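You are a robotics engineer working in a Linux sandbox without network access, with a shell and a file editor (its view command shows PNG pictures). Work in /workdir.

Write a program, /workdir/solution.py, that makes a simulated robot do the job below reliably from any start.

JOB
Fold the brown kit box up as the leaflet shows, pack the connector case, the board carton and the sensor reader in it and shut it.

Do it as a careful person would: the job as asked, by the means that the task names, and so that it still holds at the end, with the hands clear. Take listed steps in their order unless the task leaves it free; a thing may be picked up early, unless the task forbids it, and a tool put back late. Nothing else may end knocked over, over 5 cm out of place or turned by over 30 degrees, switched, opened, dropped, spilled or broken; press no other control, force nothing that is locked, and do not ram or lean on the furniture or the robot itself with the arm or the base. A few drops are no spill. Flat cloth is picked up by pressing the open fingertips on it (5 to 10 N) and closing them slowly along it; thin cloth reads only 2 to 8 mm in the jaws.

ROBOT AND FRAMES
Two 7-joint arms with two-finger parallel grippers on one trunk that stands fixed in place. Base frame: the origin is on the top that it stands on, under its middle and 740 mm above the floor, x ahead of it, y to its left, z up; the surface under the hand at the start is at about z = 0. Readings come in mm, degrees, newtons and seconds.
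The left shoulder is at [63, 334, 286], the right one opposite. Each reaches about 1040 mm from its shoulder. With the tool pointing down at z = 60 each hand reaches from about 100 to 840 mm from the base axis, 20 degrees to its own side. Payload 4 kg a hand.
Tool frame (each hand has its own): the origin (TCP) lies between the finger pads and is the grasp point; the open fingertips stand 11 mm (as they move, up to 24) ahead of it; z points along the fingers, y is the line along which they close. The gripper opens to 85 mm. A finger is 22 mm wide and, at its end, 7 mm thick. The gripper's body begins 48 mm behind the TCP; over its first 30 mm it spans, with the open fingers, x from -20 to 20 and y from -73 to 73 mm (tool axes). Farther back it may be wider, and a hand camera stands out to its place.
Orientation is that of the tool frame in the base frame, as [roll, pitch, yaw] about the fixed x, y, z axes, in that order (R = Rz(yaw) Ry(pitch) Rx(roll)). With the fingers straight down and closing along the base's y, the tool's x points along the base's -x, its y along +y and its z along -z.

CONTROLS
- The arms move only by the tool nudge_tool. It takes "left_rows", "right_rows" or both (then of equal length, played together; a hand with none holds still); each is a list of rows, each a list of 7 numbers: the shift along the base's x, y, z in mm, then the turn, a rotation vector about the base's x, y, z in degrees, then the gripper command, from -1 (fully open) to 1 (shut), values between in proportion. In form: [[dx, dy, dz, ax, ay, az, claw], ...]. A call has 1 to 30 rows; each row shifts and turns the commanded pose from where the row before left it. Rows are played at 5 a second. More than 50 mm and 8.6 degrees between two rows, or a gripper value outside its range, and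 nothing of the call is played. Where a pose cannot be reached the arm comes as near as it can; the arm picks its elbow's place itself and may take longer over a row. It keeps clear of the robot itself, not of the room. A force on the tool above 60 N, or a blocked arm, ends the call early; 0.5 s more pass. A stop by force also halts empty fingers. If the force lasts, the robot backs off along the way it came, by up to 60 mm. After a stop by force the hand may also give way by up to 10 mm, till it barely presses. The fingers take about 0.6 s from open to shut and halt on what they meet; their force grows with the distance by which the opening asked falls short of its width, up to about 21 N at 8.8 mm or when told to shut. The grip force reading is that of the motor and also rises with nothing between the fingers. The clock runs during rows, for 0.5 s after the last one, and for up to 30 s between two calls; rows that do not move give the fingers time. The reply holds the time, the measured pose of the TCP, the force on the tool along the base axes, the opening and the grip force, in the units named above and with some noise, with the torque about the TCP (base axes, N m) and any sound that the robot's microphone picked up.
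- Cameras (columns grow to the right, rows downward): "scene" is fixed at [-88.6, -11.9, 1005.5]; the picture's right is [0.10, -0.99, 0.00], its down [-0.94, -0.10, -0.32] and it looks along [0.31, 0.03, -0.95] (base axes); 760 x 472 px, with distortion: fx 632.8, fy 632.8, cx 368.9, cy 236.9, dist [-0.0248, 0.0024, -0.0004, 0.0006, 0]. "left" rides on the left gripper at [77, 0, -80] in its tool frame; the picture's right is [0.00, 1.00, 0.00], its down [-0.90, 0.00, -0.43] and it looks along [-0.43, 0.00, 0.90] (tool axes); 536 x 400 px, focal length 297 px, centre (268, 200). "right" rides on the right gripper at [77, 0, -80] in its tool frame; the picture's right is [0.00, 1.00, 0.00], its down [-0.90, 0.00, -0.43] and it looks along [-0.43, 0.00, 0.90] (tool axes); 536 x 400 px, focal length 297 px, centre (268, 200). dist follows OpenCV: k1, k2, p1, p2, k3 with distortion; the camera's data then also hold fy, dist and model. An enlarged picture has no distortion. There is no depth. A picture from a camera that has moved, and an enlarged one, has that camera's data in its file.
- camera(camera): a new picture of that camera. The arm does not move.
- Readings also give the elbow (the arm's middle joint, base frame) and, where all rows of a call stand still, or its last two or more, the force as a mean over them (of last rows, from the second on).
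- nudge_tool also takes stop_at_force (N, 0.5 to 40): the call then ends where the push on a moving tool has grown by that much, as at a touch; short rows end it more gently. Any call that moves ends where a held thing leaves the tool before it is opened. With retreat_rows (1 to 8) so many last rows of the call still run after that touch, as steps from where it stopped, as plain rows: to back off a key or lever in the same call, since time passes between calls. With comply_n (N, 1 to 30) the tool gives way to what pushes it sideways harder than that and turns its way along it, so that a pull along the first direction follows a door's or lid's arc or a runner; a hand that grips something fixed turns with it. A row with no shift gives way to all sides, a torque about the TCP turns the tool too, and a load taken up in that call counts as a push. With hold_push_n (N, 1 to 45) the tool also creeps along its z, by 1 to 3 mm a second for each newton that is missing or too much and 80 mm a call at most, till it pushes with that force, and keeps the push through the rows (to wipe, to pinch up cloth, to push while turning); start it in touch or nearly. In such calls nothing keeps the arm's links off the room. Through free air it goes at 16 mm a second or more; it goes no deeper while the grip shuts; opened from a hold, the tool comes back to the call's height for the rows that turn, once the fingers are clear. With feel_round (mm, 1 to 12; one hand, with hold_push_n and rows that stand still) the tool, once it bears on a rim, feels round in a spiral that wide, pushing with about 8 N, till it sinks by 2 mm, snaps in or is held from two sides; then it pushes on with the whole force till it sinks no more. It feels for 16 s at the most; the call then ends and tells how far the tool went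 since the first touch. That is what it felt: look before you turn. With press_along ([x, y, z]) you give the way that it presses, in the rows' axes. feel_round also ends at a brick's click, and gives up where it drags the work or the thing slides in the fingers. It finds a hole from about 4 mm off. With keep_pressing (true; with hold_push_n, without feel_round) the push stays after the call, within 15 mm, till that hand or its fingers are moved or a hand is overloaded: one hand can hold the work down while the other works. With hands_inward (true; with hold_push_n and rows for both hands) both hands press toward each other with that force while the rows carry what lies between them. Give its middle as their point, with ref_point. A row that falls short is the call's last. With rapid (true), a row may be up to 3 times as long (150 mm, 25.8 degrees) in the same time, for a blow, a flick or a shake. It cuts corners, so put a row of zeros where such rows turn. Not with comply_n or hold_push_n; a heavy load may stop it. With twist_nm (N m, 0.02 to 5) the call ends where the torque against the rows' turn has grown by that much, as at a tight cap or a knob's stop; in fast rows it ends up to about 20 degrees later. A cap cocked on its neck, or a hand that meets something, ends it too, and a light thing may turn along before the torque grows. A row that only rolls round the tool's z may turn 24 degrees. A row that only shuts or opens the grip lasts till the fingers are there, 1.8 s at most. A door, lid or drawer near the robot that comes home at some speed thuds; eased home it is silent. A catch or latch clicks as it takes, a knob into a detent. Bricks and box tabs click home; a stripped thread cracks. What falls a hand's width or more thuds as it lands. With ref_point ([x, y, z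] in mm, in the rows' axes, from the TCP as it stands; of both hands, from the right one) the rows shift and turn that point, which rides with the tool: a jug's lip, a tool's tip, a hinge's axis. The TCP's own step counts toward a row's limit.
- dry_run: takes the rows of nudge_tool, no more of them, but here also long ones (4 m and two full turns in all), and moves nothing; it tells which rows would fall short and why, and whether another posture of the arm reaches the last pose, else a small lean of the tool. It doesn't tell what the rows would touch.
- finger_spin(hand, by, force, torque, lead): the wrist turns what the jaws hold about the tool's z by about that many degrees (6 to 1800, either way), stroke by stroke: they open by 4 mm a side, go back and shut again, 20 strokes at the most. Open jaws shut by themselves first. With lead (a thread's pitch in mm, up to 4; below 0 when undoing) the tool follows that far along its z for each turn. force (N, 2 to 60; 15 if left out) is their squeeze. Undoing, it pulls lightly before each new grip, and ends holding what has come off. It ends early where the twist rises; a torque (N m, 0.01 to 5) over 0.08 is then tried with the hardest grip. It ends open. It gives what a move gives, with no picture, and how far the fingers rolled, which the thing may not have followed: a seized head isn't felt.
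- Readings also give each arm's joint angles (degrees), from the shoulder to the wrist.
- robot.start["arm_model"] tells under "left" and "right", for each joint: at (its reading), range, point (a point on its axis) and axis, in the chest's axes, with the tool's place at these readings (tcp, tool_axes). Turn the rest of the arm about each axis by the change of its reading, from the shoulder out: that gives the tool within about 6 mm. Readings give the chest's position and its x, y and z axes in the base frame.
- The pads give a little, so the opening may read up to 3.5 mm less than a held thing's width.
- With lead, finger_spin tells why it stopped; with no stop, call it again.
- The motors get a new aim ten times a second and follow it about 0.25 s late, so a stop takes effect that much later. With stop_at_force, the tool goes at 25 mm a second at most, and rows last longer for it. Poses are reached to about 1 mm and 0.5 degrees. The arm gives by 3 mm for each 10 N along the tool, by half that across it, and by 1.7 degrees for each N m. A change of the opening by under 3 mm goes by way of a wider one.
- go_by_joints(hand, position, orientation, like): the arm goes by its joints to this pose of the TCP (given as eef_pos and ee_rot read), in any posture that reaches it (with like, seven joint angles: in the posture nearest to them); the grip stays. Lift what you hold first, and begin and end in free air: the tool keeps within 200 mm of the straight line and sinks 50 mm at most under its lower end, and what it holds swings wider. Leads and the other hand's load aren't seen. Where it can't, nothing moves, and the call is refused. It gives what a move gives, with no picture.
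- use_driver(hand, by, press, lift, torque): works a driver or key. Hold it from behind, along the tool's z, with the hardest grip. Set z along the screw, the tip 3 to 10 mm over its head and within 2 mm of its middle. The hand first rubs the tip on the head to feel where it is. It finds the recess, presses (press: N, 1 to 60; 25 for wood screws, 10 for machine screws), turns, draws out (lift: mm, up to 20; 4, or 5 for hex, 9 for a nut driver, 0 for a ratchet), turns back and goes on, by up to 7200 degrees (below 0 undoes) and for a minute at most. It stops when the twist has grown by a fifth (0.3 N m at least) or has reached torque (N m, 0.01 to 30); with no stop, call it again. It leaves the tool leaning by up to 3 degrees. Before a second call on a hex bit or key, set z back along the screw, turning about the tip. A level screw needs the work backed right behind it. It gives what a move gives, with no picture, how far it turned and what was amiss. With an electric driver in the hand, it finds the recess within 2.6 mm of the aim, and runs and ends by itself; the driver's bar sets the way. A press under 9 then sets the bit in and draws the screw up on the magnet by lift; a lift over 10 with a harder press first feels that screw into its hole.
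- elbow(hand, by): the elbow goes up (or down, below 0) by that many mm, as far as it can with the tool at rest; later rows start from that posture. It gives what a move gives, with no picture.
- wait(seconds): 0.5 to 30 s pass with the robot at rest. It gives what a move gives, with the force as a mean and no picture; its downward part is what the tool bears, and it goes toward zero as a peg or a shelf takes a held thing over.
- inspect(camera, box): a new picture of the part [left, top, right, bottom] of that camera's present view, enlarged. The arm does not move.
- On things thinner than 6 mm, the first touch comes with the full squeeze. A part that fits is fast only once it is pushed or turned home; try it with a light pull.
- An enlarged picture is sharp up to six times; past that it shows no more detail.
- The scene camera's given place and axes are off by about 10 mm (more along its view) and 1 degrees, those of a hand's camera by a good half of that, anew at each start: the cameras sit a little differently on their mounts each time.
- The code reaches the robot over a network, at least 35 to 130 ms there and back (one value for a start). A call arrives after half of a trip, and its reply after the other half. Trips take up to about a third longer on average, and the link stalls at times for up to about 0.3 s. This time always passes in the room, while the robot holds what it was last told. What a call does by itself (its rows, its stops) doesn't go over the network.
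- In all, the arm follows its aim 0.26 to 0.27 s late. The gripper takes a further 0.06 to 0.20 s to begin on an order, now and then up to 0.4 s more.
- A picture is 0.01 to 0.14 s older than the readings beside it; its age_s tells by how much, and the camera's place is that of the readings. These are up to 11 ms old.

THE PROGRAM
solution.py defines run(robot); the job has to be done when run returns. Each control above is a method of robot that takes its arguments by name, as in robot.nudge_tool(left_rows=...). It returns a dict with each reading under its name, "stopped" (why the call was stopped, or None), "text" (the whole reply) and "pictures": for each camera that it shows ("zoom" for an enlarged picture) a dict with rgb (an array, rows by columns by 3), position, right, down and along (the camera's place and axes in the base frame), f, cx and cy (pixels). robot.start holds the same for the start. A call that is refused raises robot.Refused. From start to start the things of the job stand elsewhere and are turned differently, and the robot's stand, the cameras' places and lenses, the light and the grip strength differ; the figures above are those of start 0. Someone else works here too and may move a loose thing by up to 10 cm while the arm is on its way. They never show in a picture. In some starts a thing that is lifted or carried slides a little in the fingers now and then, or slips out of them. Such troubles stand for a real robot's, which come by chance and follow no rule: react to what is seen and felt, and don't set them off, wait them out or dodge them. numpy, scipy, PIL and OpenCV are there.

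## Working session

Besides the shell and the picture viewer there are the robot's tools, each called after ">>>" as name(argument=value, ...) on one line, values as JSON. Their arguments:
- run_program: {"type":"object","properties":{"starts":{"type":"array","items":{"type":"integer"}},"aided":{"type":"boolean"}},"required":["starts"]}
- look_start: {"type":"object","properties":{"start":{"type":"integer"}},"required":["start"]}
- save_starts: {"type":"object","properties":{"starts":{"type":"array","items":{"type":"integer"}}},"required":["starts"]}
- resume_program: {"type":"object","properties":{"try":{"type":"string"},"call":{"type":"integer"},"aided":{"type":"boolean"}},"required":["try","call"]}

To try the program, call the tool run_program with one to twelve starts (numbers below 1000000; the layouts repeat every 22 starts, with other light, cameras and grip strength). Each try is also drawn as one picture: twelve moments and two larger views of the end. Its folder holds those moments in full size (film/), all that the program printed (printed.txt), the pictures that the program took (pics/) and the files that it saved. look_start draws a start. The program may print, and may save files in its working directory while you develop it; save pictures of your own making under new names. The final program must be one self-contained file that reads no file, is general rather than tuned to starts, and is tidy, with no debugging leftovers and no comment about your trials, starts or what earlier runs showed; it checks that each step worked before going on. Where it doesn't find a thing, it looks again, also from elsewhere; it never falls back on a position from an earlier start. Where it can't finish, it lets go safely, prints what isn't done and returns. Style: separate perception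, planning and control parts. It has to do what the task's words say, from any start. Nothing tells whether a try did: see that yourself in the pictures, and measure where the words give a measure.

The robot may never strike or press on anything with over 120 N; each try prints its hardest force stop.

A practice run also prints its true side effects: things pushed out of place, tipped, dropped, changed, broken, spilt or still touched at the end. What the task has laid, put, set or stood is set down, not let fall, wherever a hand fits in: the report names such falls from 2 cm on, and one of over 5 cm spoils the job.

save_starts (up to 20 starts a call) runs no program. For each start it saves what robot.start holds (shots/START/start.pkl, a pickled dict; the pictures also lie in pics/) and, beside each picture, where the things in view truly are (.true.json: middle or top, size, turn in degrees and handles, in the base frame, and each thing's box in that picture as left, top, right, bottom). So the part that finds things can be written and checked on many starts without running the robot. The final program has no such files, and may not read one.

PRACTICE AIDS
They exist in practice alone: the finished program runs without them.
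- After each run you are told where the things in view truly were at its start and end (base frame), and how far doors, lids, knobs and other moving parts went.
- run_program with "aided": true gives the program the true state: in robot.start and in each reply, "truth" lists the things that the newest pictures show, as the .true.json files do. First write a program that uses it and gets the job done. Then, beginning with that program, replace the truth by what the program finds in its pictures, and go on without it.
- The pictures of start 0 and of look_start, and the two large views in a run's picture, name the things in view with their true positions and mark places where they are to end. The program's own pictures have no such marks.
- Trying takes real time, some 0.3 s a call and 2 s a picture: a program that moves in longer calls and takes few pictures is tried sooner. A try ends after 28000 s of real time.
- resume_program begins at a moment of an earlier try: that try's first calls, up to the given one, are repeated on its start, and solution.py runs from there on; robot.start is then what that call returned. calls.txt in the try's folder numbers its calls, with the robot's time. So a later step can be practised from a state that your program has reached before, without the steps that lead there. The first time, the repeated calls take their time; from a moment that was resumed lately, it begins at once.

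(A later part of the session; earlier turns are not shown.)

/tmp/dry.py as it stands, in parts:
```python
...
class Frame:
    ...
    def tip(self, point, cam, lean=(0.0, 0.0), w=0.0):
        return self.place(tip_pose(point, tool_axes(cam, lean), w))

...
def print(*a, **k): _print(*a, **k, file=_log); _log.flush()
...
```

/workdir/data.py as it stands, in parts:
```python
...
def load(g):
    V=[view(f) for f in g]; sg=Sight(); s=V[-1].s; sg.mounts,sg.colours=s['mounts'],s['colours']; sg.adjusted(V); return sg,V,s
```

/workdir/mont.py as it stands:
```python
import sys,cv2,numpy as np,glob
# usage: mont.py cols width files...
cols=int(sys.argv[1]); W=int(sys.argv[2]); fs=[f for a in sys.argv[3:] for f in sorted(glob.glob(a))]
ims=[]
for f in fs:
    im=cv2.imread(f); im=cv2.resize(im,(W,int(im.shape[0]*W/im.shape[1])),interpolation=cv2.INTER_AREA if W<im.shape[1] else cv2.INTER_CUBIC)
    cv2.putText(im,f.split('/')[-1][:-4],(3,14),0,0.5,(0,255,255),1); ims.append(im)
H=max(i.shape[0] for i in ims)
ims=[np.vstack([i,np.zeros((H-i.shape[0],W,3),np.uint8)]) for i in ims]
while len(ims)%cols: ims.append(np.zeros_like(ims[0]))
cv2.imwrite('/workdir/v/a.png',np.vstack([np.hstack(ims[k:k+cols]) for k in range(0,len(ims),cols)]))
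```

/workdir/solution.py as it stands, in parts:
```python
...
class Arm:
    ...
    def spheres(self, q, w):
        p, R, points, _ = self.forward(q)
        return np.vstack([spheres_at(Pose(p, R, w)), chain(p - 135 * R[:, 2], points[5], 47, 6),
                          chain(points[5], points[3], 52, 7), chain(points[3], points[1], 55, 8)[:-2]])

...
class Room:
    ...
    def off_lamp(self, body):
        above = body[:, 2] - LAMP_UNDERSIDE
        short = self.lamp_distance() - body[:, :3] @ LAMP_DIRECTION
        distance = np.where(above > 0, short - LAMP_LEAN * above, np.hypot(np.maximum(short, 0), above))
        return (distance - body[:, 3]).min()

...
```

```bash
cd /workdir && ls runs/085_start141 | head -20; cat runs/085_start141/printed.txt; ls runs/085_start141/pics | tail -24; cat t_packed.py
```

```text
calls.txt
film
film.png
pics
printed.txt
solution.py
A motion failed: the sensor reader is not where it was
The box is folded, packed and shut.
473_left.json
473_left.png
474_right.json
474_right.png
476_left.json
476_left.png
477_right.json
477_right.png
483_right.json
483_right.png
490_right.json
490_right.png
494_left.json
494_left.png
495_right.json
495_right.png
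500_right.json
500_right.png
501_left.json
501_left.png
526_left.json
526_left.png
527_right.json
527_right.png
import sys,glob,cv2,numpy as np,json
T=[]
for d in sorted(glob.glob(f'runs/{sys.argv[1]}_start*')):
    row=[]
    for k in (-3,-1):
        f=sorted(glob.glob(d+'/pics/*_right.png'))[k]; im=cv2.imread(f); j=json.load(open(f[:-4]+'.json'))
        A=np.array([j['right'],j['down'],j['along']]); y,x=np.mgrid[0:200,0:160]
        P=np.dstack([240+100-y*1.0,-50+80-x*1.0,np.full(x.shape,20. if k==-3 else 43.)]); L=(P-j['position'])@A.T
        uv=np.float32(L[...,:2]/L[...,2:]*j['f']+[j['cx'],j['cy']])
        if k==-3:
            f=sorted(glob.glob(d+'/pics/*_left.png'))[k]; im=cv2.imread(f); j=json.load(open(f[:-4]+'.json')); A=np.array([j['right'],j['down'],j['along']]); L=(P-j['position'])@A.T; uv=np.float32(L[...,:2]/L[...,2:]*j['f']+[j['cx'],j['cy']])
        row.append(cv2.remap(im,uv,None,cv2.INTER_LINEAR))
    t=np.vstack(row); cv2.putText(t,d.split('start')[1],(2,14),0,.5,(0,255,255),1); T.append(t)
while len(T)%6: T.append(T[0]*0)
cv2.imwrite('v/a.png',np.vstack([np.hstack(T[i:i+6]) for i in range(0,len(T),6)]))
```

```bash
cd /workdir && cat fin/f_skills.py
```

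```text
Hold = namedtuple("Hold", "at cam lean")  # where a hand presses the card down, in the box's axes
Crease = namedtuple("Crease", "hand along cam lean radii angle hold")  # along: at the lift and at the end of the bend
Ear = namedtuple("Ear", "hand cam bias hold")

CREASES = {  # card keeps little more than half of a bend, so each is bent far past its place
    "far side": Crease(RIGHT, (-20, -40), 180, (2, 0), (0.76, 0.76), 164, Hold((-40, 20), 180, (-6, 12))),
    "near side": Crease(RIGHT, (32, 42), 0, (0, 0), (0.76, 0.76), 164, Hold((40, 10), 0, (14, 12))),
    "far wing": Crease(LEFT, (160, 160), 180, (0, 8), (0.76, 1.2), 166, Hold((-45, 115), 0, (-8, -8))),
    "near wing": Crease(LEFT, (-160, -160), 180, (0, -8), (0.76, 1.2), 166, Hold((45, 140), -45, (15, 0))),
    "flap": Crease(LEFT, (-20, -20), 90, (8, 0), (0.76, 0.76), 112, Hold((-30, 110), -45, (0, -10)))}
ON_INNER_WALL = Hold((50, -120), -45, (15, 0))
EARS = {"far front ear": Ear(RIGHT, -45, 0, Hold((0, 120), 135, (8, 8))),
        "near front ear": Ear(LEFT, -135, 0, ON_INNER_WALL),
        "near back ear": Ear(LEFT, -25, -8, ON_INNER_WALL),
        "far back ear": Ear(LEFT, 45, 0, ON_INNER_WALL)}
ON_BASE = Hold((-3, 20), 90, (10, 31))
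ROOF = {"front wall": 90, "wall top": 80, "inner wall": 12}  # with the inner wall lying level on the ears
ROLL_V = -53.5  # the middle of the rolled front wall
ON_ROLL = Hold((-56, ROLL_V), 90, (-15, 22))


class Folder:
    """The hands' work on the box as it was last seen; confirm(hands) raises a Fault if it has moved since."""

    def __init__(self, rig, box, angles, confirm):
        self.rig, self.box, self.angles, self.confirm = rig, box, angles, confirm

    def holding(self, hold, height):
        return self.box.tip((*hold.at, height), hold.cam, hold.lean)

    def hover(self, poses, spare=0.0):
        self.rig.fly(poses, spare)
        self.confirm(list(poses))

    def engage(self, hand, hold, way, force, spare=0.0):
        """Bring a hand down its way of three poses, and the other one onto the card, which it then presses down."""
        rig, holder = self.rig, other(hand)
        self.hover({holder: self.holding(hold, 55), hand: way[0]}, spare)
        rig.go({holder: self.holding(hold, 9), hand: way[1]}, 20, 1)
        rig.trim(*HANDS)
        if rig.force(holder)[2] > 6:
            raise Fault("the holding hand came down on something")
        self.confirm(HANDS)
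        rig.go({holder: self.holding(hold, 3 - force / 2.3), hand: way[2]}, 5, 1)
        rig.press(holder, force)

    def slide(self, carry):
        """Clamp the blank by the edges of its wings and slide it."""
        rig = self.rig

        def poses(frame, clear, height):
            return clamp(rig.room, frame, carry.grips, clear, height)
        self.hover(poses(self.box, 8, 55), carry.spare)
        rig.go(poses(self.box, 8, 8), 20, 1)
        rig.trim(*HANDS)
        self.confirm(HANDS)
        rig.go(poses(self.box, 8, 0), 3)
        rig.go(poses(self.box, -4.5, 0), 3, 1)
        if (rig.force(RIGHT) - rig.force(LEFT)) @ self.box.axes[:, 0] < 4:
            raise Fault("the blank is not between the hands")
        way = [poses(frame, -4.5, 0.5) for frame in carry.frames]
        rig.go({hand: [pair[hand] for pair in way] for hand in HANDS}, 15, 1)
        rig.go(poses(carry.frames[-1], 6, 1), 4)
        rig.lift(*HANDS)

    def crease(self, name):
        """Lift a panel by pushing on its free edge, and bend it over."""
        rig, box, panel, how = self.rig, self.box, PANELS[name], CREASES[name]
        out, across, hand = heading(panel.out), heading(panel.out + 90), how.hand
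        outline = np.array(panel.outline)
        hinge = panel.hinge @ out[:2]
        length, width = (outline @ out[:2]).max() - hinge, np.ptp(outline @ across[:2])
        shift, preload, sink = 0.0, 6.0, 1.5

        def finger(reach, height, along=how.along[0]):
            point = out * (hinge + shift + reach + PAD_HALF_WIDTH) + across * along + UP * height
            return box.tip(point, how.cam, how.lean)

        def over(a):
            radius = length * np.interp(a, (125, 160), how.radii)
            return finger(polar(radius, a)[0] + polar(CREASE_Z, a)[1],
                          polar(min(radius, length), a)[1] + CREASE_Z - polar(CREASE_Z, a)[0],
                          np.interp(a, (60, 100), how.along))
        self.engage(hand, how.hold, [finger(length + 7, z) for z in (55, 6, -1)], 30)
        if self.angles[name] < 12:
            reach = length - 4
            for _ in range(4):
                rig.go({hand: finger(reach, -sink)}, 4, 1)
                missing = 4.0 * width / length - rig.force(hand) @ box.axes @ out
                if missing < 1.5:
                    break
                reach -= np.clip(missing / 1.8, 1, 4)
                sink += np.clip(rig.measured(hand).p[2] - finger(reach, 0).p[2], 0, 2)
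            else:
                raise Fault("the finger met no edge")
            preload = (rig.measured(hand).p - rig.aim[hand].p) @ box.axes @ out
            shift = reach + preload - length + 0.5
            lift = [finger(polar(length, a)[0] - preload, 1 - sink + polar(0.9 * length, a)[1])
                    for a in range(5, 30, 5)]
            back = [finger(length + 2, polar(0.9 * length, 25)[1] - 6), finger(length + 3, 0.5 - sink / 2)]
            rig.go({hand: lift + back}, 6)
        low = polar(length, 8)[1] + sink / 2
        rig.go({hand: [finger(polar(length, a)[0] - preload * np.interp(a, (8, 60), (0.95, 0.2)),
                              polar(length, a)[1] - low) for a in (8, 13, 20, 28, 36, 44, 52, 60)]}, 6)
        if self.angles[name] < 45 and rig.force(hand) @ box.axes @ out < 0.8:
            raise Fault("the edge slipped off the finger")
        rig.go({hand: [over(a) for a in np.linspace(70, how.angle, 7)]}, 6)
        for _ in range(3):
            high = rig.measured(hand).p[2] - over(how.angle).p[2]
            if name == "flap" or high < 1 or rig.force(hand)[2] > 35:  # the flap's spring is to hold the lid shut
                break
            rig.go({hand: raised(rig.aim[hand], -min(1.3 * high, 7))}, 4)
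        rig.go({hand: [rig.aim[hand]] * 4 + [over(a) for a in np.linspace(how.angle, 65, 6)[1:]]}, 12)
        rig.lift(*HANDS)

    def ear(self, name):
        """Sweep an ear round its upright hinge, low down and leaning away from it."""
        rig, how = self.rig, EARS[name]
        s, t, R = SIDES[name.split()[0]], ENDS[name.split()[1]], tool_axes(how.cam)

        def finger(a, height=5.0, off=0.0):
            cos, sin = polar(1.0, a)
            along, normal = np.array([-s * sin, t * cos, 0]), np.array([s * cos, t * sin, 0])
            support = PAD_HALF_WIDTH * abs(normal @ R[:, 0]) + PAD_THICKNESS * abs(normal @ R[:, 1])
            point = ([s * 78, t * SIDE_V, height] + np.interp(a, (0, 90), (35, 31)) * along
                     + (CREASE_Z + support + off) * normal)
            return self.box.tip(point, how.cam, (np.interp(a, (-10, 15), (0, 7)) * normal + how.bias * along)[:2])
        first = np.clip(self.angles[name] + 4, -55, -35)
        self.engage(how.hand, how.hold, [finger(first, z, 9) for z in (55, 9, 5)], 22, 20)
        rig.go({how.hand: [finger(a) for a in np.linspace(first, 70, 9)]}, 9)
        rig.go({how.hand: [finger(a) for a in np.linspace(70, 155 if t > 0 else 164, 8)[1:]]}, 8, 3, stop_at_force=15)
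        rig.go({how.hand: [finger(130), finger(95), finger(65), finger(65, 58)]}, 18)
        rig.lift(other(how.hand))

    def stand(self, name):
        """Push a side that has sunk back upright."""
        s = SIDES[name.split()[0]]

        def finger(u, height):
            return self.box.tip((s * u, 25, height), s * 45)
        self.engage(LEFT, ON_INNER_WALL, [finger(106, 58), finger(106, 33), finger(100, 33)], 22)
        self.rig.go({LEFT: finger(86.5, 33)}, 4, 1)
        self.rig.go({LEFT: [finger(100, 33), finger(100, 58)]}, 20)
        self.rig.lift(RIGHT)

    def astride(self, v, z, w=42.0, u=24.0):
        """The fingers across the front wall, with the inner pad's end at v, z; high up they need less lean."""
        lean = min(np.interp(v, (-130, -60), (16, 6)), np.interp(z, (50, 80), (16, 10)))
        return self.box.tip((u, v - w / 2, z), 0, (lean, 0), w)

    def raise_front(self):
        """Lift the front panels by their side edge, push them upright, and bend the inner wall over the ears."""
        rig = self.rig

        def beside(a, off, z=0.0):
            reach, height = polar(68, a)
            return self.box.tip((71.2 + PAD_HALF_WIDTH + off, -BASE_V - reach, height + z), 0)

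        def wall(a):
            reach, height = polar(82, a)
            return self.astride(-BASE_V - reach - np.interp(a, (20, 90), (4, 8)), height - 14)

        def roof(a):
            reach, height = polar(33, a)
            return self.astride(-BASE_V + reach - polar(8, a)[1], 42.5 + height)
        behind = [self.astride(-BASE_V - 92, z) for z in (80, 14)]
        if self.angles["front wall"] < 20:
            self.engage(RIGHT, ON_BASE, [beside(0, 8, 55), beside(0, 8, 6), beside(0, 6, -1)], 40, 50)
            rig.go({RIGHT: beside(0, -6, -1)}, 4, 1)
            rig.go({RIGHT: [beside(a, -6, -1) for a in (*range(5, 45, 5), 50, 60, 70, 80)]}, 8)
            if rig.force(RIGHT) @ self.box.axes[:, 0] < 2.5:
                raise Fault("the edge slipped off the finger")
            rig.go({RIGHT: [beside(70, -4), beside(60, 10)]}, 15)
            rig.go({RIGHT: [beside(60, 10, 20)] + behind}, 25, 1)
            rig.trim(RIGHT)
        else:
            self.engage(RIGHT, ON_BASE, behind + behind[1:], 40, 50)
        rig.go({RIGHT: [wall(a) for a in range(20, 91, 10)]}, 10)
        rig.go({RIGHT: [roof(a) for a in range(75, -1, -15)]}, 6)

    def regain_front(self):
        """Draw front panels that are already creased back over the ears."""
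        way = []
        for t in np.linspace(0, 1, 7):
            angles = {name: angle + t * max(ROOF.get(name, 0) - angle, 0) for name, angle in self.angles.items()}
            R, shift = placements(Frame(0, 0, 0), angles)["inner wall"]
            way.append(self.astride(*(R @ [0, -129, 0] + shift)[1:]))
        self.engage(RIGHT, ON_BASE, [raised(way[0], z) for z in (40, 16, 8)], 40, 50)
        self.rig.go({RIGHT: way}, 5, stop_at_force=18)

    def squeeze_front(self):
        """Lead the inner wall down with the inner fingertip, while the outer finger backs the front wall."""
        rig = self.rig

        def backing(w, z, u):
            return self.astride(w - BASE_V - 4, z, w, u)
        rig.go({RIGHT: self.astride(-25, 31)}, 5, 1, stop_at_force=18)
        # The pad would stick to the card and curl up, did it not also slide along the wall.
        for way in ([backing(29, 29, 24), backing(29, 24, 14)], backing(25.5, 16, 0), backing(22, 9, -12)):
            rig.go({RIGHT: way}, 5, 1, stop_at_force=22)
        rig.go({RIGHT: backing(16, 11, -12)}, 4)
        for pull in (5, 8, 11):  # the fingers alone are too weak to draw the tabs over the floor
            rig.go({RIGHT: [self.pinching(14, 0, -12, pull / 2), self.pinching(16, 0, -12, pull)]}, 2, 1)
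            rig.go({RIGHT: self.pinching(13, 0, -12)}, 3, 1)
            if rig.measured(RIGHT).w < 12:
                break

    def latch_front(self):
        """Push the pinched inner wall down till its tabs click; if need be again, and with the other hand too."""
        rig = self.rig
        rig.go({RIGHT: self.pinching(-2, 0, -12)}, 3, 1)
        if "click" not in rig.sounds:
            rig.go({RIGHT: self.pinching(5, 14, -12)}, 4, 2)
            rig.go({RIGHT: [self.pinching(12, 14, 40), self.pinching(12, 0, 40)]}, 6, 3)
            rig.go({RIGHT: self.pinching(-3, 0, 40)}, 3, 1)
        if "click" not in rig.sounds:
            rig.go({LEFT: [self.holding(ON_BASE, 58), self.holding(ON_ROLL, 58), self.holding(ON_ROLL, 44)]}, 20)
            rig.go({LEFT: self.holding(ON_ROLL, 26)}, 3, 2)

    def roll_front(self):
        """Roll the inner wall in over the ears, and push its tabs into their slots."""
        rig = self.rig
        rig.sounds.clear()
        if self.angles["front wall"] > 82:
            self.engage(RIGHT, ON_BASE, [self.pinching(z, 35, -12) for z in (60, 50, 50)], 40, 50)
            rig.go({RIGHT: [self.pinching(13, 35, -12), self.pinching(13, 0, -12)]}, 5, 3, stop_at_force=18)
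        else:
            (self.raise_front if self.angles["wall top"] < 25 else self.regain_front)()
            self.squeeze_front()
        if 6 < rig.measured(RIGHT).w < 12:
            self.latch_front()
        along = self.box.local(rig.aim[RIGHT].p)[0]
        rig.go({RIGHT: [self.pinching(9, 0, along), self.astride(-19, 9, 50, along)]}, 3, 3)
        rig.lift(RIGHT, by=70)
        rig.lift(LEFT)
        if "click" not in rig.sounds:
            raise Fault("the tabs did not click home")

    def pinching(self, height, w, u=0.0, pull=0.0, box=None):
        return (box or self.box).tip((u, ROLL_V - pull, height), 0, (6, 0), w)

    def drag(self, goal):
        """Pinch the rolled front wall and draw the box to the goal."""
        rig = self.rig
        rig.fly({LEFT: RESTS[LEFT]})
        self.hover({RIGHT: self.pinching(58, 26)}, 30)
        rig.go({RIGHT: self.pinching(22, 26)}, 12, 1)
        rig.trim(RIGHT)
        rig.go({RIGHT: self.pinching(22, 0)}, 5, 3)
        if rig.measured(RIGHT).w < 4:
            raise Fault("the front wall is not in the fingers")
        rig.go({RIGHT: self.pinching(22, 0, box=goal)}, 12, 1)
        rig.go({RIGHT: self.pinching(22, 26, box=goal)}, 5, 3)
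        rig.lift(RIGHT)

    def back_wall(self):
        """Raise the lid by a wing, then push it from behind till the back wall stands against the ears."""
        rig, box, hinge = self.rig, self.box, np.array([0, BASE_V, CREASE_Z])

        def on_wing(a, w, height=9.0):
            pose, R = tip_pose((LID_U, 158, height), tool_axes(90, (0, 27)), w), turn([a, 0, 0])
            return box.place(Pose(hinge + R @ (pose.p - hinge), R @ pose.R, w))

        def behind(a):
            lean = np.interp(a, (30, 90), (8, 0)), np.interp(a, (30, 120), (0, 8))
            if a <= 90:
                v, z = polar(143.6, a)
                v, z = v + 1.5 - np.interp(a, (70, 90), (35, 0)) * np.tan(np.radians(lean[1])), max(z - 35, 12)
            else:
                v, z = np.add(polar(68, a), polar(1.5, a - 90)) + [0, 40.5]
            return box.tip((0, BASE_V + v + PAD_HALF_WIDTH, z - 3), 90, lean)
        hold, start = Hold((0, 0), -90, (13, -24)), box.tip((0, 234, 95), 90, (8, 0))
        if self.angles["back wall"] + self.angles["lid"] < 10:
            self.engage(LEFT, hold, [on_wing(0, 26, z) for z in (55, 9, 9)], 20)
            rig.go({LEFT: on_wing(0, 0)}, 5, 1)
            rig.go({LEFT: [on_wing(a, 0) for a in range(6, 48, 6)]}, 12)
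            rig.go({LEFT: [on_wing(30, 0), on_wing(18, 0), on_wing(18, 26), on_wing(18, 26, 50)]}, 20)
            rig.go({LEFT: [start, raised(start, -83)]})
            rig.trim(LEFT)
        else:
            self.engage(LEFT, hold, [start, raised(start, -83), raised(start, -83)], 20)
        rig.go({LEFT: [behind(a) for a in range(12, 103, 10)]}, 12, 2)
        rig.go({LEFT: [behind(a) for a in range(90, 30, -10)] + [raised(start, -50)]}, 25)
        rig.lift(RIGHT, by=60)

    def corner(self, v, z, cam, across, tilt, w, toward, side=0):
        """The pose with the fingertip corner that leads in a direction at v, z; side picks a finger by its v."""
        R = turn([-tilt, 0, 0]) @ tool_axes(cam, (across, 0))
        ys = [s * y for s in (-1, 1) if side * s * R[1, 1] >= 0 for y in (w / 2, w / 2 + PAD_THICKNESS)]
        corners = np.array([(x, y, finger_length(w)) for x in (-PAD_HALF_WIDTH, PAD_HALF_WIDTH) for y in ys]) @ R.T
        best = corners[np.argmax(corners[:, 1:] @ toward)]
        return self.box.place(Pose(np.array([-corners[:, 0].mean(), v - best[1], z - best[2]]), R, w))

    def shut(self):
        """The left hand leads the lid down and backs the box, while the right one tucks the flap in."""
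        rig, span = self.rig, 62.0

        def edge(v, z, tilt=-20):
            return self.corner(v, z, -90, np.interp(z, (55, 113), (13, 8)), tilt, 0, (1, -1))

        def behind(a):
            if a <= 60:
                v, z = polar(143.6, a)
                return self.corner(BASE_V + v - 10, z - 22, 0, 16, 38, span, (-1, 0), -1)
            v, z = polar(np.interp(a, (60, 90), (118, 94)), a)
            return self.corner(BASE_V + v + 1.5, z + 1.5, 0, 14, 40, span, (-1, 0), -1)

        def on_lid(a):
            (v, z), (out, rise) = polar(55, 90 + a), polar(1.5, a)
            return self.corner(BASE_V + v + out, 40.5 + z + rise, 0, 12, 42, span, (-out, -rise), -1)

        def fork(a, off=0.0):
            """One finger behind the back wall, the other on the lid."""
            tilt = np.interp(a, (52, 90), (42, 14))
            v, (cos, sin) = 59.0 - polar(span, tilt)[0], polar(1.0, a)
            return self.corner(v, 40.5 + ((BASE_V - v) * cos + 1.5 + off) / sin, 0, 12, tilt, span, (0.3, -1), -1)
        rear = self.box.local(Shape(self.box, self.angles).points)[:, 1].max()
        ready = self.corner(max(rear + 14, 175), 45, 0, 16, 38, span, (-1, 0), -1)
        self.hover({RIGHT: edge(-45, 68), LEFT: raised(ready, 80)}, 45)
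        rig.go({RIGHT: edge(-45, 53), LEFT: ready}, 20, 1)
        rig.trim(*HANDS)
        rig.go({RIGHT: edge(-45, 39)}, 5)
        rig.press(RIGHT, 25)
        rig.go({LEFT: [behind(a) for a in range(30, 91, 10)]}, 12)
        rig.go({LEFT: [on_lid(a) for a in (10, 20, 30, 40, 46)] + [fork(52)]}, 8, 1)
        if rig.force(LEFT)[2] > 6:
            raise Fault("a wing caught on a side")
        rig.go({RIGHT: raised(rig.aim[RIGHT], 14)}, 5)
        rig.go({RIGHT: [edge(-64, 60), edge(-64, 113), edge(-43, 113), edge(-43, 104)]}, 20, 1)
        rig.trim(RIGHT)
        for a, z, tilt in ((53, 97, -20), (56, 86, -20), (60, 76, -20), (65, 66, -18), (71, 55, -15), (77, 45, -12)):
            rig.go({RIGHT: edge(-43, z, tilt), LEFT: fork(a, 0.5)}, 4)
        rig.go({LEFT: fork(80)}, 3)
        rig.go({RIGHT: edge(-53, 46, -12)}, 3)
        rig.go({LEFT: fork(87)}, 3, 1)
        rig.go({RIGHT: [edge(-53, 65, -12), edge(-36, 65, -25)]}, 15)
        rig.go({RIGHT: edge(-36, 44, -25)}, 5, 1)
        rig.lift(LEFT, by=50)
        rig.go({RIGHT: [edge(-36, 53, -25), edge(-36, 90, -25)]}, 20)


def move_item(rig, grip, stages):
    """From just above the first stage, pick an item up and set it down, by touch, at the last."""
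    hand, wide, tight = grip.hand, approach_opening(grip), grip.width - 12

    def carry(way):
        rig.go({hand: [holding(grip, stage, tight) for stage in way]}, 20, 1, carrying=True)
        if rig.measured(hand).w < grip.width - 7:
            raise Fault("the item slipped out")
        rig.trim(hand)
    rig.trim(hand)
    rig.go({hand: holding(grip, stages[0], wide)}, 8, 1, stop_at_force=12)
    rig.go({hand: holding(grip, stages[0], tight)}, settle=3)
    if abs(rig.measured(hand).w - grip.width + 1.5) > 4.5:
        raise Fault("the item is not in the fingers")
    try:
        carry(stages[1:-1])
        if rig.lower(hand, holding(grip, stages[-1], tight)) > ITEM_HEIGHT + 6:
            carry(stages[-2:0:-1])
            raise Fault("the item came down on a wall")
    except Fault:
        if rig.measured(hand).w > grip.width - 7:
            on_bench = holding(grip, stages[0]._replace(z=0.0), tight)
            rig.lower(hand, raised(rig.aim[hand], on_bench.p[2] - rig.aim[hand].p[2]))
        raise
    rig.go({hand: rig.aim[hand]._replace(w=grip.width + 5)}, settle=3)
    rig.lift(hand, by=60)
```

```bash
cd /workdir && python3 mont.py 2 536 runs/085_start141/pics/476_left.png runs/085_start141/pics/490_right.png runs/085_start141/pics/494_left.png runs/085_start141/pics/495_right.png; grep -n "" runs/085_start141/calls.txt | sed -n 470,500p | cut -c1-160
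```

```text
470:470 1137.7 s nudge_tool
471:471 1139.2 s nudge_tool
472:472 1140.4 s nudge_tool
473:473 1141.7 s nudge_tool
474:474 1143.3 s go_by_joints
475:475 1146.7 s go_by_joints
476:476 1147.7 s nudge_tool
477:477 1147.8 s camera
478:478 1147.9 s camera
```

View /workdir/v/a.png

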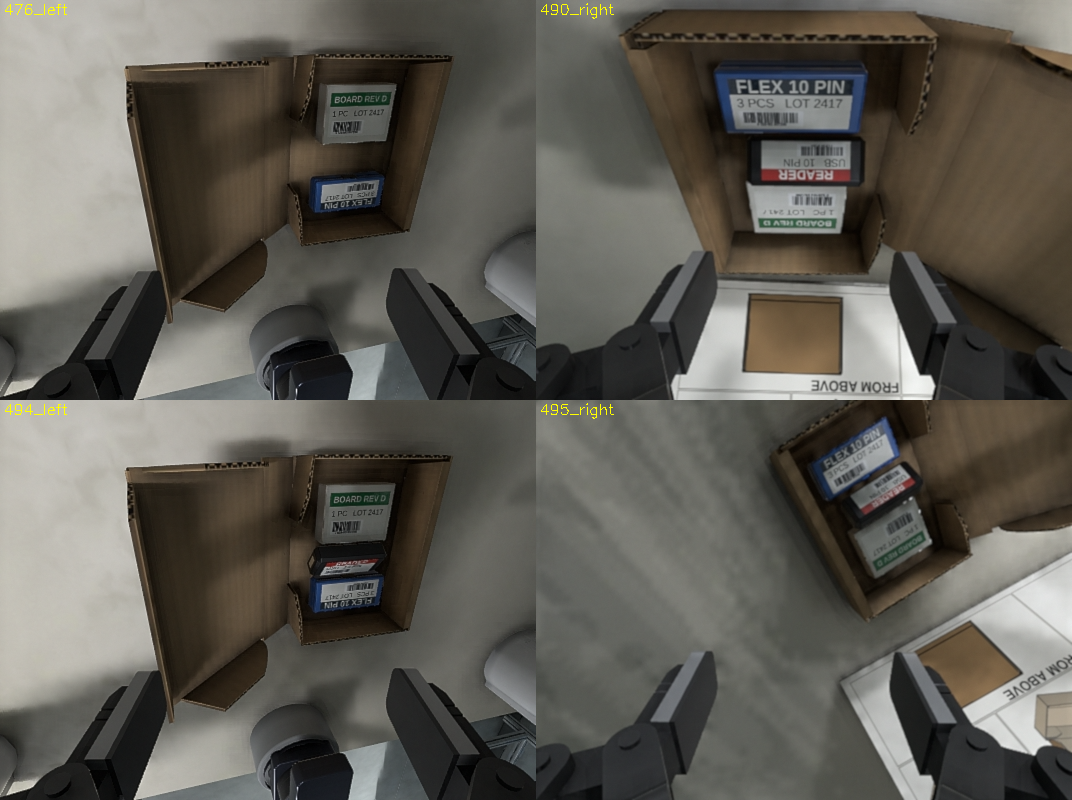

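>>> save_starts(starts=[1000,1001,1002,1003,1004,1005,1006,1007,1008,1009,1010,1011,1012,1013,1014,1015,1016,1017,1018,1019])

```text
shots/1000: start.pkl, pics/000_scene.true.json, pics/000_right.true.json, pics/000_left.true.json
shots/1001: start.pkl, pics/000_scene.true.json, pics/000_right.true.json, pics/000_left.true.json
shots/1002: start.pkl, pics/000_scene.true.json, pics/000_right.true.json, pics/000_left.true.json
shots/1003: start.pkl, pics/000_scene.true.json, pics/000_right.true.json, pics/000_left.true.json
shots/1004: start.pkl, pics/000_scene.true.json, pics/000_right.true.json, pics/000_left.true.json
shots/1005: start.pkl, pics/000_scene.true.json, pics/000_right.true.json, pics/000_left.true.json
shots/1006: start.pkl, pics/000_scene.true.json, pics/000_right.true.json, pics/000_left.true.json
shots/1007: start.pkl, pics/000_scene.true.json, pics/000_right.true.json, pics/000_left.true.json
shots/1008: start.pkl, pics/000_scene.true.json, pics/000_right.true.json, pics/000_left.true.json
shots/1009: start.pkl, pics/000_scene.true.json, pics/000_right.true.json, pics/000_left.true.json
shots/1010: start.pkl, pics/000_scene.true.json, pics/000_right.true.json, pics/000_left.true.json
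shots/1011: start.pkl, pics/000_scene.true.json, pics/000_right.true.json, pics/000_left.true.json
shots/1012: start.pkl, pics/000_scene.true.json, pics/000_right.true.json, pics/000_left.true.json
shots/1013: start.pkl, pics/000_scene.true.json, pics/000_right.true.json, pics/000_left.true.json
shots/1014: start.pkl, pics/000_scene.true.json, pics/000_right.true.json, pics/000_left.true.json
shots/1015: start.pkl, pics/000_scene.true.json, pics/000_right.true.json, pics/000_left.true.json
shots/1016: start.pkl, pics/000_scene.true.json, pics/000_right.true.json, pics/000_left.true.json
shots/1017: start.pkl, pics/000_scene.true.json, pics/000_right.true.json, pics/000_left.true.json
shots/1018: start.pkl, pics/000_scene.true.json, pics/000_right.true.json, pics/000_left.true.json
shots/1019: start.pkl, pics/000_scene.true.json, pics/000_right.true.json, pics/000_left.true.json
```

```bash
cd /workdir && cat lay.py; cat fin/x_dev.py | head -100; ls shots
```

```text
import json,numpy as np,cv2
def things(n):
    T={}
    for c in('scene','left','right'):
        for t in json.load(open(f'/workdir/shots/{n}/pics/000_{c}.true.json'))['things']: T[t['name']]=t
    return T
half=[(0,-141.5),(70,-138.5),(73,-103),(76.5,-56),(79.5,-102),(103,-102),(114,-78),(115.5,-53),(115.5,53),(114,78),(103,98),(79.5,98),(76.5,57),(72,100),(95,115),(102,133),(102,181),(72,192),(66,199),(55,228.5),(0,228.5)]
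OUT=np.array(half+[(-u,v) for u,v in half[::-1]])
def rot(a): a=np.radians(a); return np.array([[np.cos(a),-np.sin(a)],[np.sin(a),np.cos(a)]])
def P(p): p=np.atleast_2d(p); return np.round(np.c_[(560-p[:,1]),(560-p[:,0])]*0.33).astype(np.int32)
if __name__=='__main__':
  tiles=[]
  for n in range(22):
    T=things(n); im=np.full((235,370,3),255,np.uint8)
    b=T['brown kit box']; cv2.fillPoly(im,[P(OUT@rot(b['yaw']).T+b['centre'][:2])],(120,170,210))
    cv2.polylines(im,[P(OUT+(232,-30))],True,(150,150,150))
    s=''
    for name,col,sz in(('connector case',(255,0,0),None),('board carton',(0,160,0),None),('sensor reader',(0,0,220),None)):
        if name not in T: s+=' no '+name; continue
        t=T[name]; a,c=np.array(t['size'][:2])/2
        cv2.fillPoly(im,[P(np.array([(a,c),(a,-c),(-a,-c),(-a,c)])@rot(t['yaw']).T+t['centre'][:2])],col); s+=' | %s %s y%d'%(name[:4],np.round(t['centre'][:2]).astype(int),t['yaw'])
    t=T['box leaflet']; aw=rot(t['yaw']+90)[:,0]; f=np.array(t['centre'][:2])-96.5*aw; e=np.array([-aw[1],aw[0]])
    cv2.polylines(im,[P([f-215*e,f+215*e])],False,(0,0,0),2)
    for c,r in(((0,0),45),((63,334),50),((63,-334),50)): cv2.circle(im,tuple(map(int,P(c)[0])),int(r*.33),(90,90,90),-1)
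    cv2.putText(im,str(n),(4,16),0,.55,(0,0,0),1); cv2.rectangle(im,(0,0),(369,234),(0,0,0))
    tiles.append(im); print(n,np.round(b['centre'][:2]),b['yaw'],s,[k for k in T if 'brown' not in k and k not in('connector case','board carton','sensor reader','box leaflet')])
  tiles+=[tiles[0]*0]*2
  cv2.imwrite('v/a.png',np.vstack([np.hstack(tiles[i:i+4]) for i in range(0,24,4)]))
  print(T['connector case'],T['board carton'],T['sensor reader'],T['box leaflet'])


# ---- dev only ----
import os, sys, time, pickle, traceback
np.set_printoptions(precision=1, suppress=True, linewidth=200)
REAL = '/runs/' in os.getcwd()
_log = open('log.txt', 'w') if REAL else sys.stdout
_print = print
def print(*a, **k): _print(*a, **k, file=_log); _log.flush()
T0 = time.time(); I = lambda a: ' '.join('%d' % round(x) for x in a)
TN = {n: 'brown kit box ' + n.replace('far', 'right').replace('near', 'left').replace('wing', 'lid wing').replace('flap', 'lid flap') for n in PANELS}
AB = {n: ''.join(w[0] for w in n.split()) for n in PANELS}; AB.update({'front wall': 'FW', 'back wall': 'BW', 'wall top': 'WT', 'inner wall': 'IW', 'lid': 'L', 'flap': 'F'})
class D: truth = {}; n = 0; tag = ''; job = None; last = {}; worst = {}
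def note(r):
    for t in r.get('truth') or []: D.truth[t['name']] = dict(t, n=D.n)
def tframe(name): t = D.truth[name]; return Frame(*t['centre'][:2], t['yaw'])
def tangles(): return {n: D.truth[TN[n]]['now'] if TN[n] in D.truth else 0.0 for n in PANELS}
def changes():
    if 'brown kit box' not in D.truth: return ''
    now = {AB[n]: '%d' % round(a) for n, a in tangles().items()}
    for k, n in (('box', 'brown kit box'), *((n[:4], n) for n in ITEMS)):
        if n in D.truth: t = D.truth[n]; now[k] = '(%s y%d%s)' % (I(t['centre']), t['yaw'], ' t%d' % t['tilt'] if t['tilt'] else '')
    s = ' '.join('%s=%s' % kv for kv in now.items() if D.last.get(kv[0], '0') != kv[1]); D.last = now; return s
def why(room, rows, q, widths):
    q = dict(q); B = {h: room.arms[h].spheres(q[h], widths[h]) for h in HANDS}; worst = (1e9,); ws = (1e9,)
    def g(n, a, b):
        d = np.linalg.norm(a[:, None, :3] - b[None, :, :3], axis=2) - a[:, 3:] - b[:, 3]; k = np.unravel_index(d.argmin(), d.shape)
        return (round(d.min()), n, int(k[0]), int(k[1]))
    for i in range(len(next(iter(rows.values())))):
        for h, P in rows.items():
            a = room.arms[h]; q[h] = a.follow(q[h], P[i])
            if q[h] is None: return (-99, 'noik', h), (-99,)
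            B[h] = a.spheres(q[h], P[i].w); s = np.minimum(q[h] - a.limits[:, 0], a.limits[:, 1] - q[h]); ws = min(ws, (round(s.min()), h[0] + 'j%d' % (s.argmin() + 1)))
            worst = min(worst, g(h[0] + '-post', B[h], room.post), g(h[0] + '-col', B[h][:-13], a.column), g(h[0] + '-ocol', B[h], room.arms[other(h)].column),
                        (round((room.off_leaflet(B[h][:, :3]) - B[h][:, 3]).min()), h[0] + '-leaf'), (round(room.clearance(h, B[h])) + .5, h[0] + '-lamp'))
        worst = min(worst, g('l-r', B['left'], B['right']))
    return worst, ws
def site():
    return next(('%s:%d' % (f.name, f.lineno) for f in traceback.extract_stack()[::-1] if f.name not in
                 ('site', 'call', '_c', '_p', 'play', 'go', 'lift', 'press', 'swing', 'fly', 'view', 'views', '<listcomp>', 'hover', 'lower', '_v', '_s')), '')
_call, _play, _view = Rig.call, Rig.play, Rig.view
def _c(s, name, **k):
    r = _call(s, name, **k); D.n += 1; note(r)
    if not REAL or name == 'camera': return r
    known = ('time', 'left_', 'right_', 'chest', 'stops so far', 'right joints', 'left joints', 'hardest')
    extra = [l[:150].split('; the commanded')[0] for l in r['text'].split('\n') if l and not l.startswith(known)]
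    F = ['%s F%s w%.0f z%.1f' % (h[0], I(s.force(h)), s.reply[h + '_width'], s.measured(h).p[2] - finger_length(s.measured(h).w)) for h in HANDS if np.linalg.norm(s.force(h)) > 2.5 or h + '_rows' in k]
    print('  #%d t%.0f %s%s' % (D.n, r['time'], site(), ' J' if name == 'go_by_joints' else ''), *F, changes(), *extra)
    return r
def _p(s, rows, **o):
    c, k = why(s.room, rows, s.joints(), s.widths())
    if c[0] < 1 or k[0] < 0.5: print('  !', D.tag, site(), *c, '|', *k)
    if RIGHT in rows and os.environ.get('LAMP'):
        q, a, L = s.joints()[RIGHT], s.room.arms[RIGHT], []
        for P in rows[RIGHT]: q = a.follow(q, P); L.append(s.room.off_lamp(a.spheres(q, P.w)))
        if min(L) < float(os.environ['LAMP']): print('  lamp', D.tag[:14], site(), round(min(L)), 'row%d/%d' % (np.argmin(L) + 1, len(L)))
    _play(s, rows, **o)
_swing = Rig.swing
def _s(s, hand, pose, q):
    a = s.room.arms[hand]; L = min(s.room.off_lamp(a.spheres(x, 40)) for x in np.linspace(s.joints()[hand], q, 20))
    if L < float(os.environ.get('LAMP', 1)): print('  lampJ', D.tag[:14], site(), round(L))
    _swing(s, hand, pose, q)
Rig.swing = _s
def _v(s, hand):
    if not REAL: s.call('camera', camera=hand); return None
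    r = s.call('camera', camera=hand); p = r['pictures'][hand]; sg = D.job.sight
    pickle.dump(dict(pic=p, cam=hand, tag=D.tag, site=site(), n=D.n, q=s.joints(), pose={h: tuple(s.measured(h)) for h in HANDS}, truth=dict(D.truth),
                     mounts=sg.mounts, colours=sg.colours, angles=dict(sg.angles), box=sg.box and (*sg.box.centre[:2], sg.box.yaw)), open('shot%03d.pkl' % D.n, 'wb'))
    return View(hand, p, s.room.body(s.joints(), s.widths()))
Rig.call, Rig.play, Rig.view = _c, _p, _v
_attempt, _init = Job.attempt, Job.__init__
def _a(s, motion, *a):
    if motion.__name__ == 'fly': return _attempt(s, motion, *a)
    D.tag = motion.__name__ + ''.join(' ' + x for x in a if isinstance(x, str))
    print('>', D.tag, '#%d t%.0f real %.0f' % (D.n, s.rig.reply['time'], time.time() - T0)) if REAL else 0; ok = _attempt(s, motion, *a)
    if not REAL and ok: s.rig.robot.effect(motion, a, s)
    return ok
def _i(s, robot):
    if 'arm_model' not in robot.start: robot.start['arm_model'] = pickle.load(open('/workdir/shots/6/start.pkl', 'rb'))['arm_model']
    _init(s, robot); D.job = s; note(robot.start)
Job.attempt, Job.__init__ = _a, _i
_move = move_item
def move_item(rig, grip, stages):
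    print('  move', *grip, 'z%d n%d' % (max(x.z for x in stages), len(stages)), I(stages[0].frame.centre[:2]), '>', I(stages[-1].frame.centre[:2])); _move(rig, grip, stages)
    if not REAL: rig.robot.moved(stages)
def use_truth(s, *a):
    s.box, s.angles = tframe('brown kit box'), tangles()
    s.items.update({n: tframe(n) for n in ITEMS if n in D.truth})
_run = run
def run(robot):
    try: _run(robot)
    except Exception: print(traceback.format_exc()[-900:])
    print('END #%d t%.0f real %.0f' % (D.n, D.job.rig.reply['time'], time.time() - T0), *(['%s=%d' % (AB[n], round(a)) for n, a in tangles().items()] if REAL and D.truth else []))
0
1
10
1000
1001
1002
1003
1004
1005
1006
1007
1008
1009
1010
1011
1012
1013
1014
1015
1016
1017
1018
1019
11
12
13
137
14
15
16
17
18
19
2
20
21
3
4
5
6
7
8
9
```

```bash
cd /workdir && cat > t_start.py <<'E'
import pickle,glob,numpy as np,os
G={}; exec(open('solution.py').read(),G)
np.set_printoptions(precision=0,suppress=True,linewidth=200)
for n in sorted(int(x) for x in os.listdir('shots')):
    st=pickle.load(open(f'shots/{n}/start.pkl','rb')); room=G['Room'](st)
    q={h:np.array(st[h+'_joint angles']) for h in G['HANDS']}
    B={h:room.arms[h].spheres(q[h],85) for h in q}
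    print(n,n%22,np.array(st['left_eef_pos']),np.array(st['right_eef_pos']),np.array(st['right_ee_rot']),'lamp %d'%room.off_lamp(B['right']),'lr %d'%G['gap'](B['left'],B['right']),q['right'])
E
python3 t_start.py
```

```text
0 0 [478. 400. 295.] [374. -37. 317.] [-180.    0. -180.] lamp 33 lr 173 [ 38.  17.  -7.  84.   2.  79. 135.]
1 1 [436. 613. 267.] [374.  34. 248.] [-180.    0. -180.] lamp 61 lr 303 [ 49.  26.  -0.  84.   0.  70. 131.]
2 2 [502. 208. 236.] [ 443. -124.  329.] [ 180.    0. -180.] lamp -74 lr 199 [  3.  21. -37.  81.  13.  82. 140.]
3 3 [482. 250. 321.] [ 351. -134.  342.] [-180.    0. -180.] lamp -16 lr 264 [  8.   7. -30.  93.   4.  80. 142.]
4 4 [420. 624. 285.] [373.  51. 243.] [-180.    0. -180.] lamp 69 lr 289 [ 51.  28.   0.  82.  -0.  70. 130.]
5 5 [454.  71. 233.] [ 328. -184.  298.] [ 180.    0. -180.] lamp -23 lr 156 [ 18.   1. -10. 107.   0.  72. 151.]
6 6 [458. 428. 258.] [455. -63. 288.] [-180.    0. -180.] lamp -35 lr 340 [ 24.  25. -16.  79.   7.  77. 140.]
7 7 [534. 380. 262.] [376.  -5. 294.] [ 180.    0. -180.] lamp 51 lr 205 [ 46.  21.   0.  83.  -0.  76. 134.]
8 8 [501. 461. 277.] [450. -92. 314.] [ 180.    0. -180.] lamp -56 lr 272 [ 18.  22. -20.  79.   8.  80. 142.]
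9 9 [524. 453. 252.] [376.   6. 245.] [180.   0. 180.] lamp 52 lr 177 [ 46.  24.  -0.  88.   0.  68. 133.]
10 10 [509. 338. 247.] [458. -46. 269.] [-180.    0. -180.] lamp -22 lr 212 [ 28.  27. -12.  79.   5.  74. 140.]
11 11 [522. 542. 233.] [375.  34. 280.] [ 180.    0. -180.] lamp 61 lr 225 [ 49.  25.   0.  80.   0.  76. 131.]
12 12 [511. 552. 239.] [376. -11. 267.] [180.   0. 180.] lamp 45 lr 287 [ 44.  21.  -2.  88.   1.  71. 134.]
13 13 [419. 189. 271.] [ 349. -140.  313.] [180.   0. 180.] lamp -12 lr 191 [  2.   8. -35.  98.   5.  75. 142.]
14 14 [422. 343. 320.] [459. -32. 255.] [180.   0. 180.] lamp -11 lr 231 [ 29.  29. -12.  79.   6.  73. 139.]
15 15 [434. 153. 335.] [ 337. -168.  292.] [-180.    0. -180.] lamp -18 lr 192 [ -2.   5. -35. 105.   3.  71. 146.]
16 16 [445. 554. 242.] [374.  41. 323.] [-180.    0. -180.] lamp 69 lr 256 [ 52.  24.   4.  72.  -2.  83. 132.]
17 17 [432. 330. 321.] [458. -46. 239.] [-180.    0. -180.] lamp -22 lr 233 [ 24.  29. -19.  83.  10.  70. 136.]
18 18 [436. 451. 335.] [376.   4. 270.] [-180.    0. -180.] lamp 47 lr 233 [ 45.  22.  -3.  85.   1.  72. 133.]
19 19 [542. 272. 240.] [ 444. -118.  272.] [ 180.    0. -180.] lamp -61 lr 256 [  5.  23. -35.  88.  14.  73. 139.]
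20 20 [448. 307. 297.] [456. -55. 260.] [-180.    0.  180.] lamp -28 lr 213 [ 21.  28. -22.  81.  10.  73. 136.]
21 21 [475. 459. 277.] [458. -40. 256.] [ 180.    0. -180.] lamp -16 lr 297 [ 28.  28. -13.  80.   6.  73. 139.]
137 5 [448. 103. 297.] [ 298. -230.  335.] [-180.    0. -180.] lamp -39 lr 231 [ 84. -14.  49. 109.  11.  80. 142.]
1000 10 [510. 365. 305.] [ 448. -106.  277.] [-180.    0. -180.] lamp -56 lr 326 [  9.  24. -31.  86.  12.  74. 139.]
1001 11 [395. 478. 324.] [376.   8. 324.] [ 180.    0. -180.] lamp 53 lr 280 [ 47.  21.  -0.  77.   0.  82. 133.]
1002 12 [457. 528. 332.] [376. -22. 274.] [180.   0. 180.] lamp 40 lr 310 [ 42.  20.  -3.  88.   1.  72. 135.]
1003 13 [431. 160. 340.] [ 440. -134.  287.] [-180.    0.  180.] lamp -71 lr 148 [ -0.  22. -39.  88.  14.  75. 139.]
1004 14 [435. 452. 312.] [373. -49. 318.] [ 180.    0. -180.] lamp 29 lr 216 [ 37.  16.  -6.  86.   2.  78. 137.]
1005 15 [433. 156. 246.] [ 433. -155.  239.] [-180.    0. -180.] lamp -72 lr 159 [ -2.  22. -37.  97.  14.  66. 141.]
1006 16 [522. 556. 245.] [376.  14. 324.] [ 180.    0. -180.] lamp 57 lr 254 [ 48.  22.   2.  76.  -1.  82. 133.]
1007 17 [479. 455. 284.] [452. -84. 245.] [ 180.    0. -180.] lamp -46 lr 272 [ 13.  27. -28.  87.  13.  70. 136.]
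1008 18 [398. 444. 282.] [376.  18. 302.] [-180.    0.  180.] lamp 63 lr 149 [ 50.  22.   4.  79.  -2.  79. 134.]
1009 19 [487. 242. 242.] [ 439. -138.  295.] [ 180.    0. -180.] lamp -74 lr 235 [  1.  21. -36.  88.  12.  76. 141.]
1010 20 [432. 331. 298.] [450. -93. 308.] [-180.    0.  180.] lamp -55 lr 273 [ 16.  22. -23.  80.   9.  79. 141.]
1011 21 [444. 468. 306.] [376.  15. 234.] [180.   0. 180.] lamp 51 lr 248 [ 46.  25.  -2.  88.   1.  67. 132.]
1012 0 [461. 288. 246.] [374. -42. 333.] [180.   0. 180.] lamp 27 lr 204 [ 34.  16. -11.  82.   3.  81. 135.]
1013 1 [509. 589. 248.] [376.   7. 318.] [-180.    0. -180.] lamp 54 lr 273 [ 47.  21.   1.  78.  -0.  81. 134.]
1014 2 [492. 231. 276.] [ 352. -133.  342.] [180.   0. 180.] lamp -15 lr 254 [ 18.   6. -17.  94.   2.  80. 144.]
1015 3 [516. 323. 242.] [ 448. -106.  268.] [-180.    0. -180.] lamp -54 lr 286 [  8.  24. -33.  87.  14.  72. 138.]
1016 4 [373. 475. 332.] [374.  36. 264.] [180.   0. 180.] lamp 62 lr 292 [ 49.  26.  -0.  81.   0.  73. 131.]
1017 5 [369.  73. 321.] [ 306. -218.  234.] [ 180.    0. -180.] lamp -18 lr 159 [ 18.   0.  -6. 121.   0.  59. 156.]
1018 6 [554. 441. 261.] [376. -14. 315.] [180.   0. 180.] lamp 45 lr 210 [ 44.  19.  -2.  82.   0.  79. 135.]
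1019 7 [447. 416. 338.] [369. -71. 332.] [-180.    0.  180.] lamp 14 lr 338 [ 37.  13.  -3.  87.   1.  80. 140.]
```

```bash
cd /workdir && cat > t_rel.py <<'E'
import sys,glob,json,numpy as np
for r in sys.argv[1:]:
  for d in sorted(glob.glob(f'runs/{r}_start*')):
    fs=sorted(glob.glob(d+'/pics/*_left.json')+glob.glob(d+'/pics/*_right.json')); out=[]
    for f in fs:
        j=json.load(open(f)); A=np.array([j['right'],j['down'],j['along']]).T; L=np.array([[0,1,0],[-.9,0,-.43],[-.43,0,.9]]).T
        R=A@np.linalg.inv(L); p=np.array(j['position'])-R@[77,0,-80]; tip=p+R[:,2]*21
        if 175<tip[0]<305 and -75<tip[1]<-30 and 52<tip[2]<95 and int(f.split('/')[-1][:3])>330: out.append('%s(%d,%d,%d)'%(f.split('/')[-1][:5],*tip))
    print(d.split('/')[1],*out[-5:])
E
python3 t_rel.py 082 085
```

```text
082_start118 434_r(238,-50,62) 467_l(194,-46,65) 487_l(271,-45,67) 503_r(230,-40,63)
082_start120 391_r(240,-51,61) 425_l(197,-47,66) 445_l(272,-46,65) 464_r(232,-46,62)
082_start121 384_r(238,-49,62) 418_l(196,-46,68) 436_l(272,-45,67) 456_r(233,-42,62)
082_start122 389_r(240,-52,62) 423_l(197,-45,70) 443_l(270,-46,72) 463_r(230,-43,61)
082_start123 439_r(239,-53,62) 472_l(197,-47,74) 492_l(273,-43,69) 530_r(229,-43,64)
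082_start124 401_r(238,-51,62) 435_l(198,-44,67) 455_l(271,-49,69) 474_r(232,-44,63)
082_start125 395_r(238,-50,62) 429_l(196,-45,69) 449_l(271,-44,72) 469_r(229,-40,61)
082_start128 450_r(239,-50,62) 483_l(198,-46,70) 503_l(272,-46,66) 522_r(232,-42,63)
082_start129 396_r(238,-51,61) 430_l(196,-47,70) 450_l(271,-46,66) 470_r(235,-43,66)
082_start130 417_r(239,-50,62) 451_l(198,-43,73) 469_l(272,-40,67) 488_r(233,-41,67)
082_start131 393_r(238,-50,62) 427_l(197,-45,69) 447_l(273,-46,67) 466_r(234,-42,67)
085_start132 390_r(240,-51,62) 424_l(194,-47,69) 444_l(268,-51,68) 464_r(229,-44,61)
085_start133 434_r(241,-50,62) 467_l(199,-44,70) 520_l(274,-46,68) 538_r(236,-42,64)
085_start134 397_r(239,-52,61) 429_l(197,-45,67) 449_l(271,-44,65) 469_r(233,-43,61)
085_start135 391_r(238,-51,61) 425_l(197,-47,67) 445_l(270,-48,65) 465_r(230,-47,62)
085_start136 435_r(239,-50,62) 469_l(197,-46,68) 487_l(272,-46,64) 507_r(233,-44,66)
085_start137
085_start138 391_r(240,-51,61) 425_l(195,-45,78) 445_l(270,-44,65) 465_r(227,-42,66)
085_start139 428_r(239,-52,61) 461_l(199,-47,68) 481_l(273,-49,66) 500_r(237,-44,66)
085_start141 388_r(239,-50,62) 422_l(198,-46,69) 442_l(272,-46,66) 490_r(237,-42,83)
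085_start148 397_r(238,-49,61) 431_l(196,-41,68) 451_l(272,-44,67) 470_r(232,-42,64)
085_start149 394_r(237,-50,61) 428_l(193,-48,66) 448_l(269,-46,65) 467_r(232,-45,61)
085_start150 397_r(239,-50,62) 431_l(199,-42,70) 451_l(274,-42,68) 471_r(237,-41,65)
```

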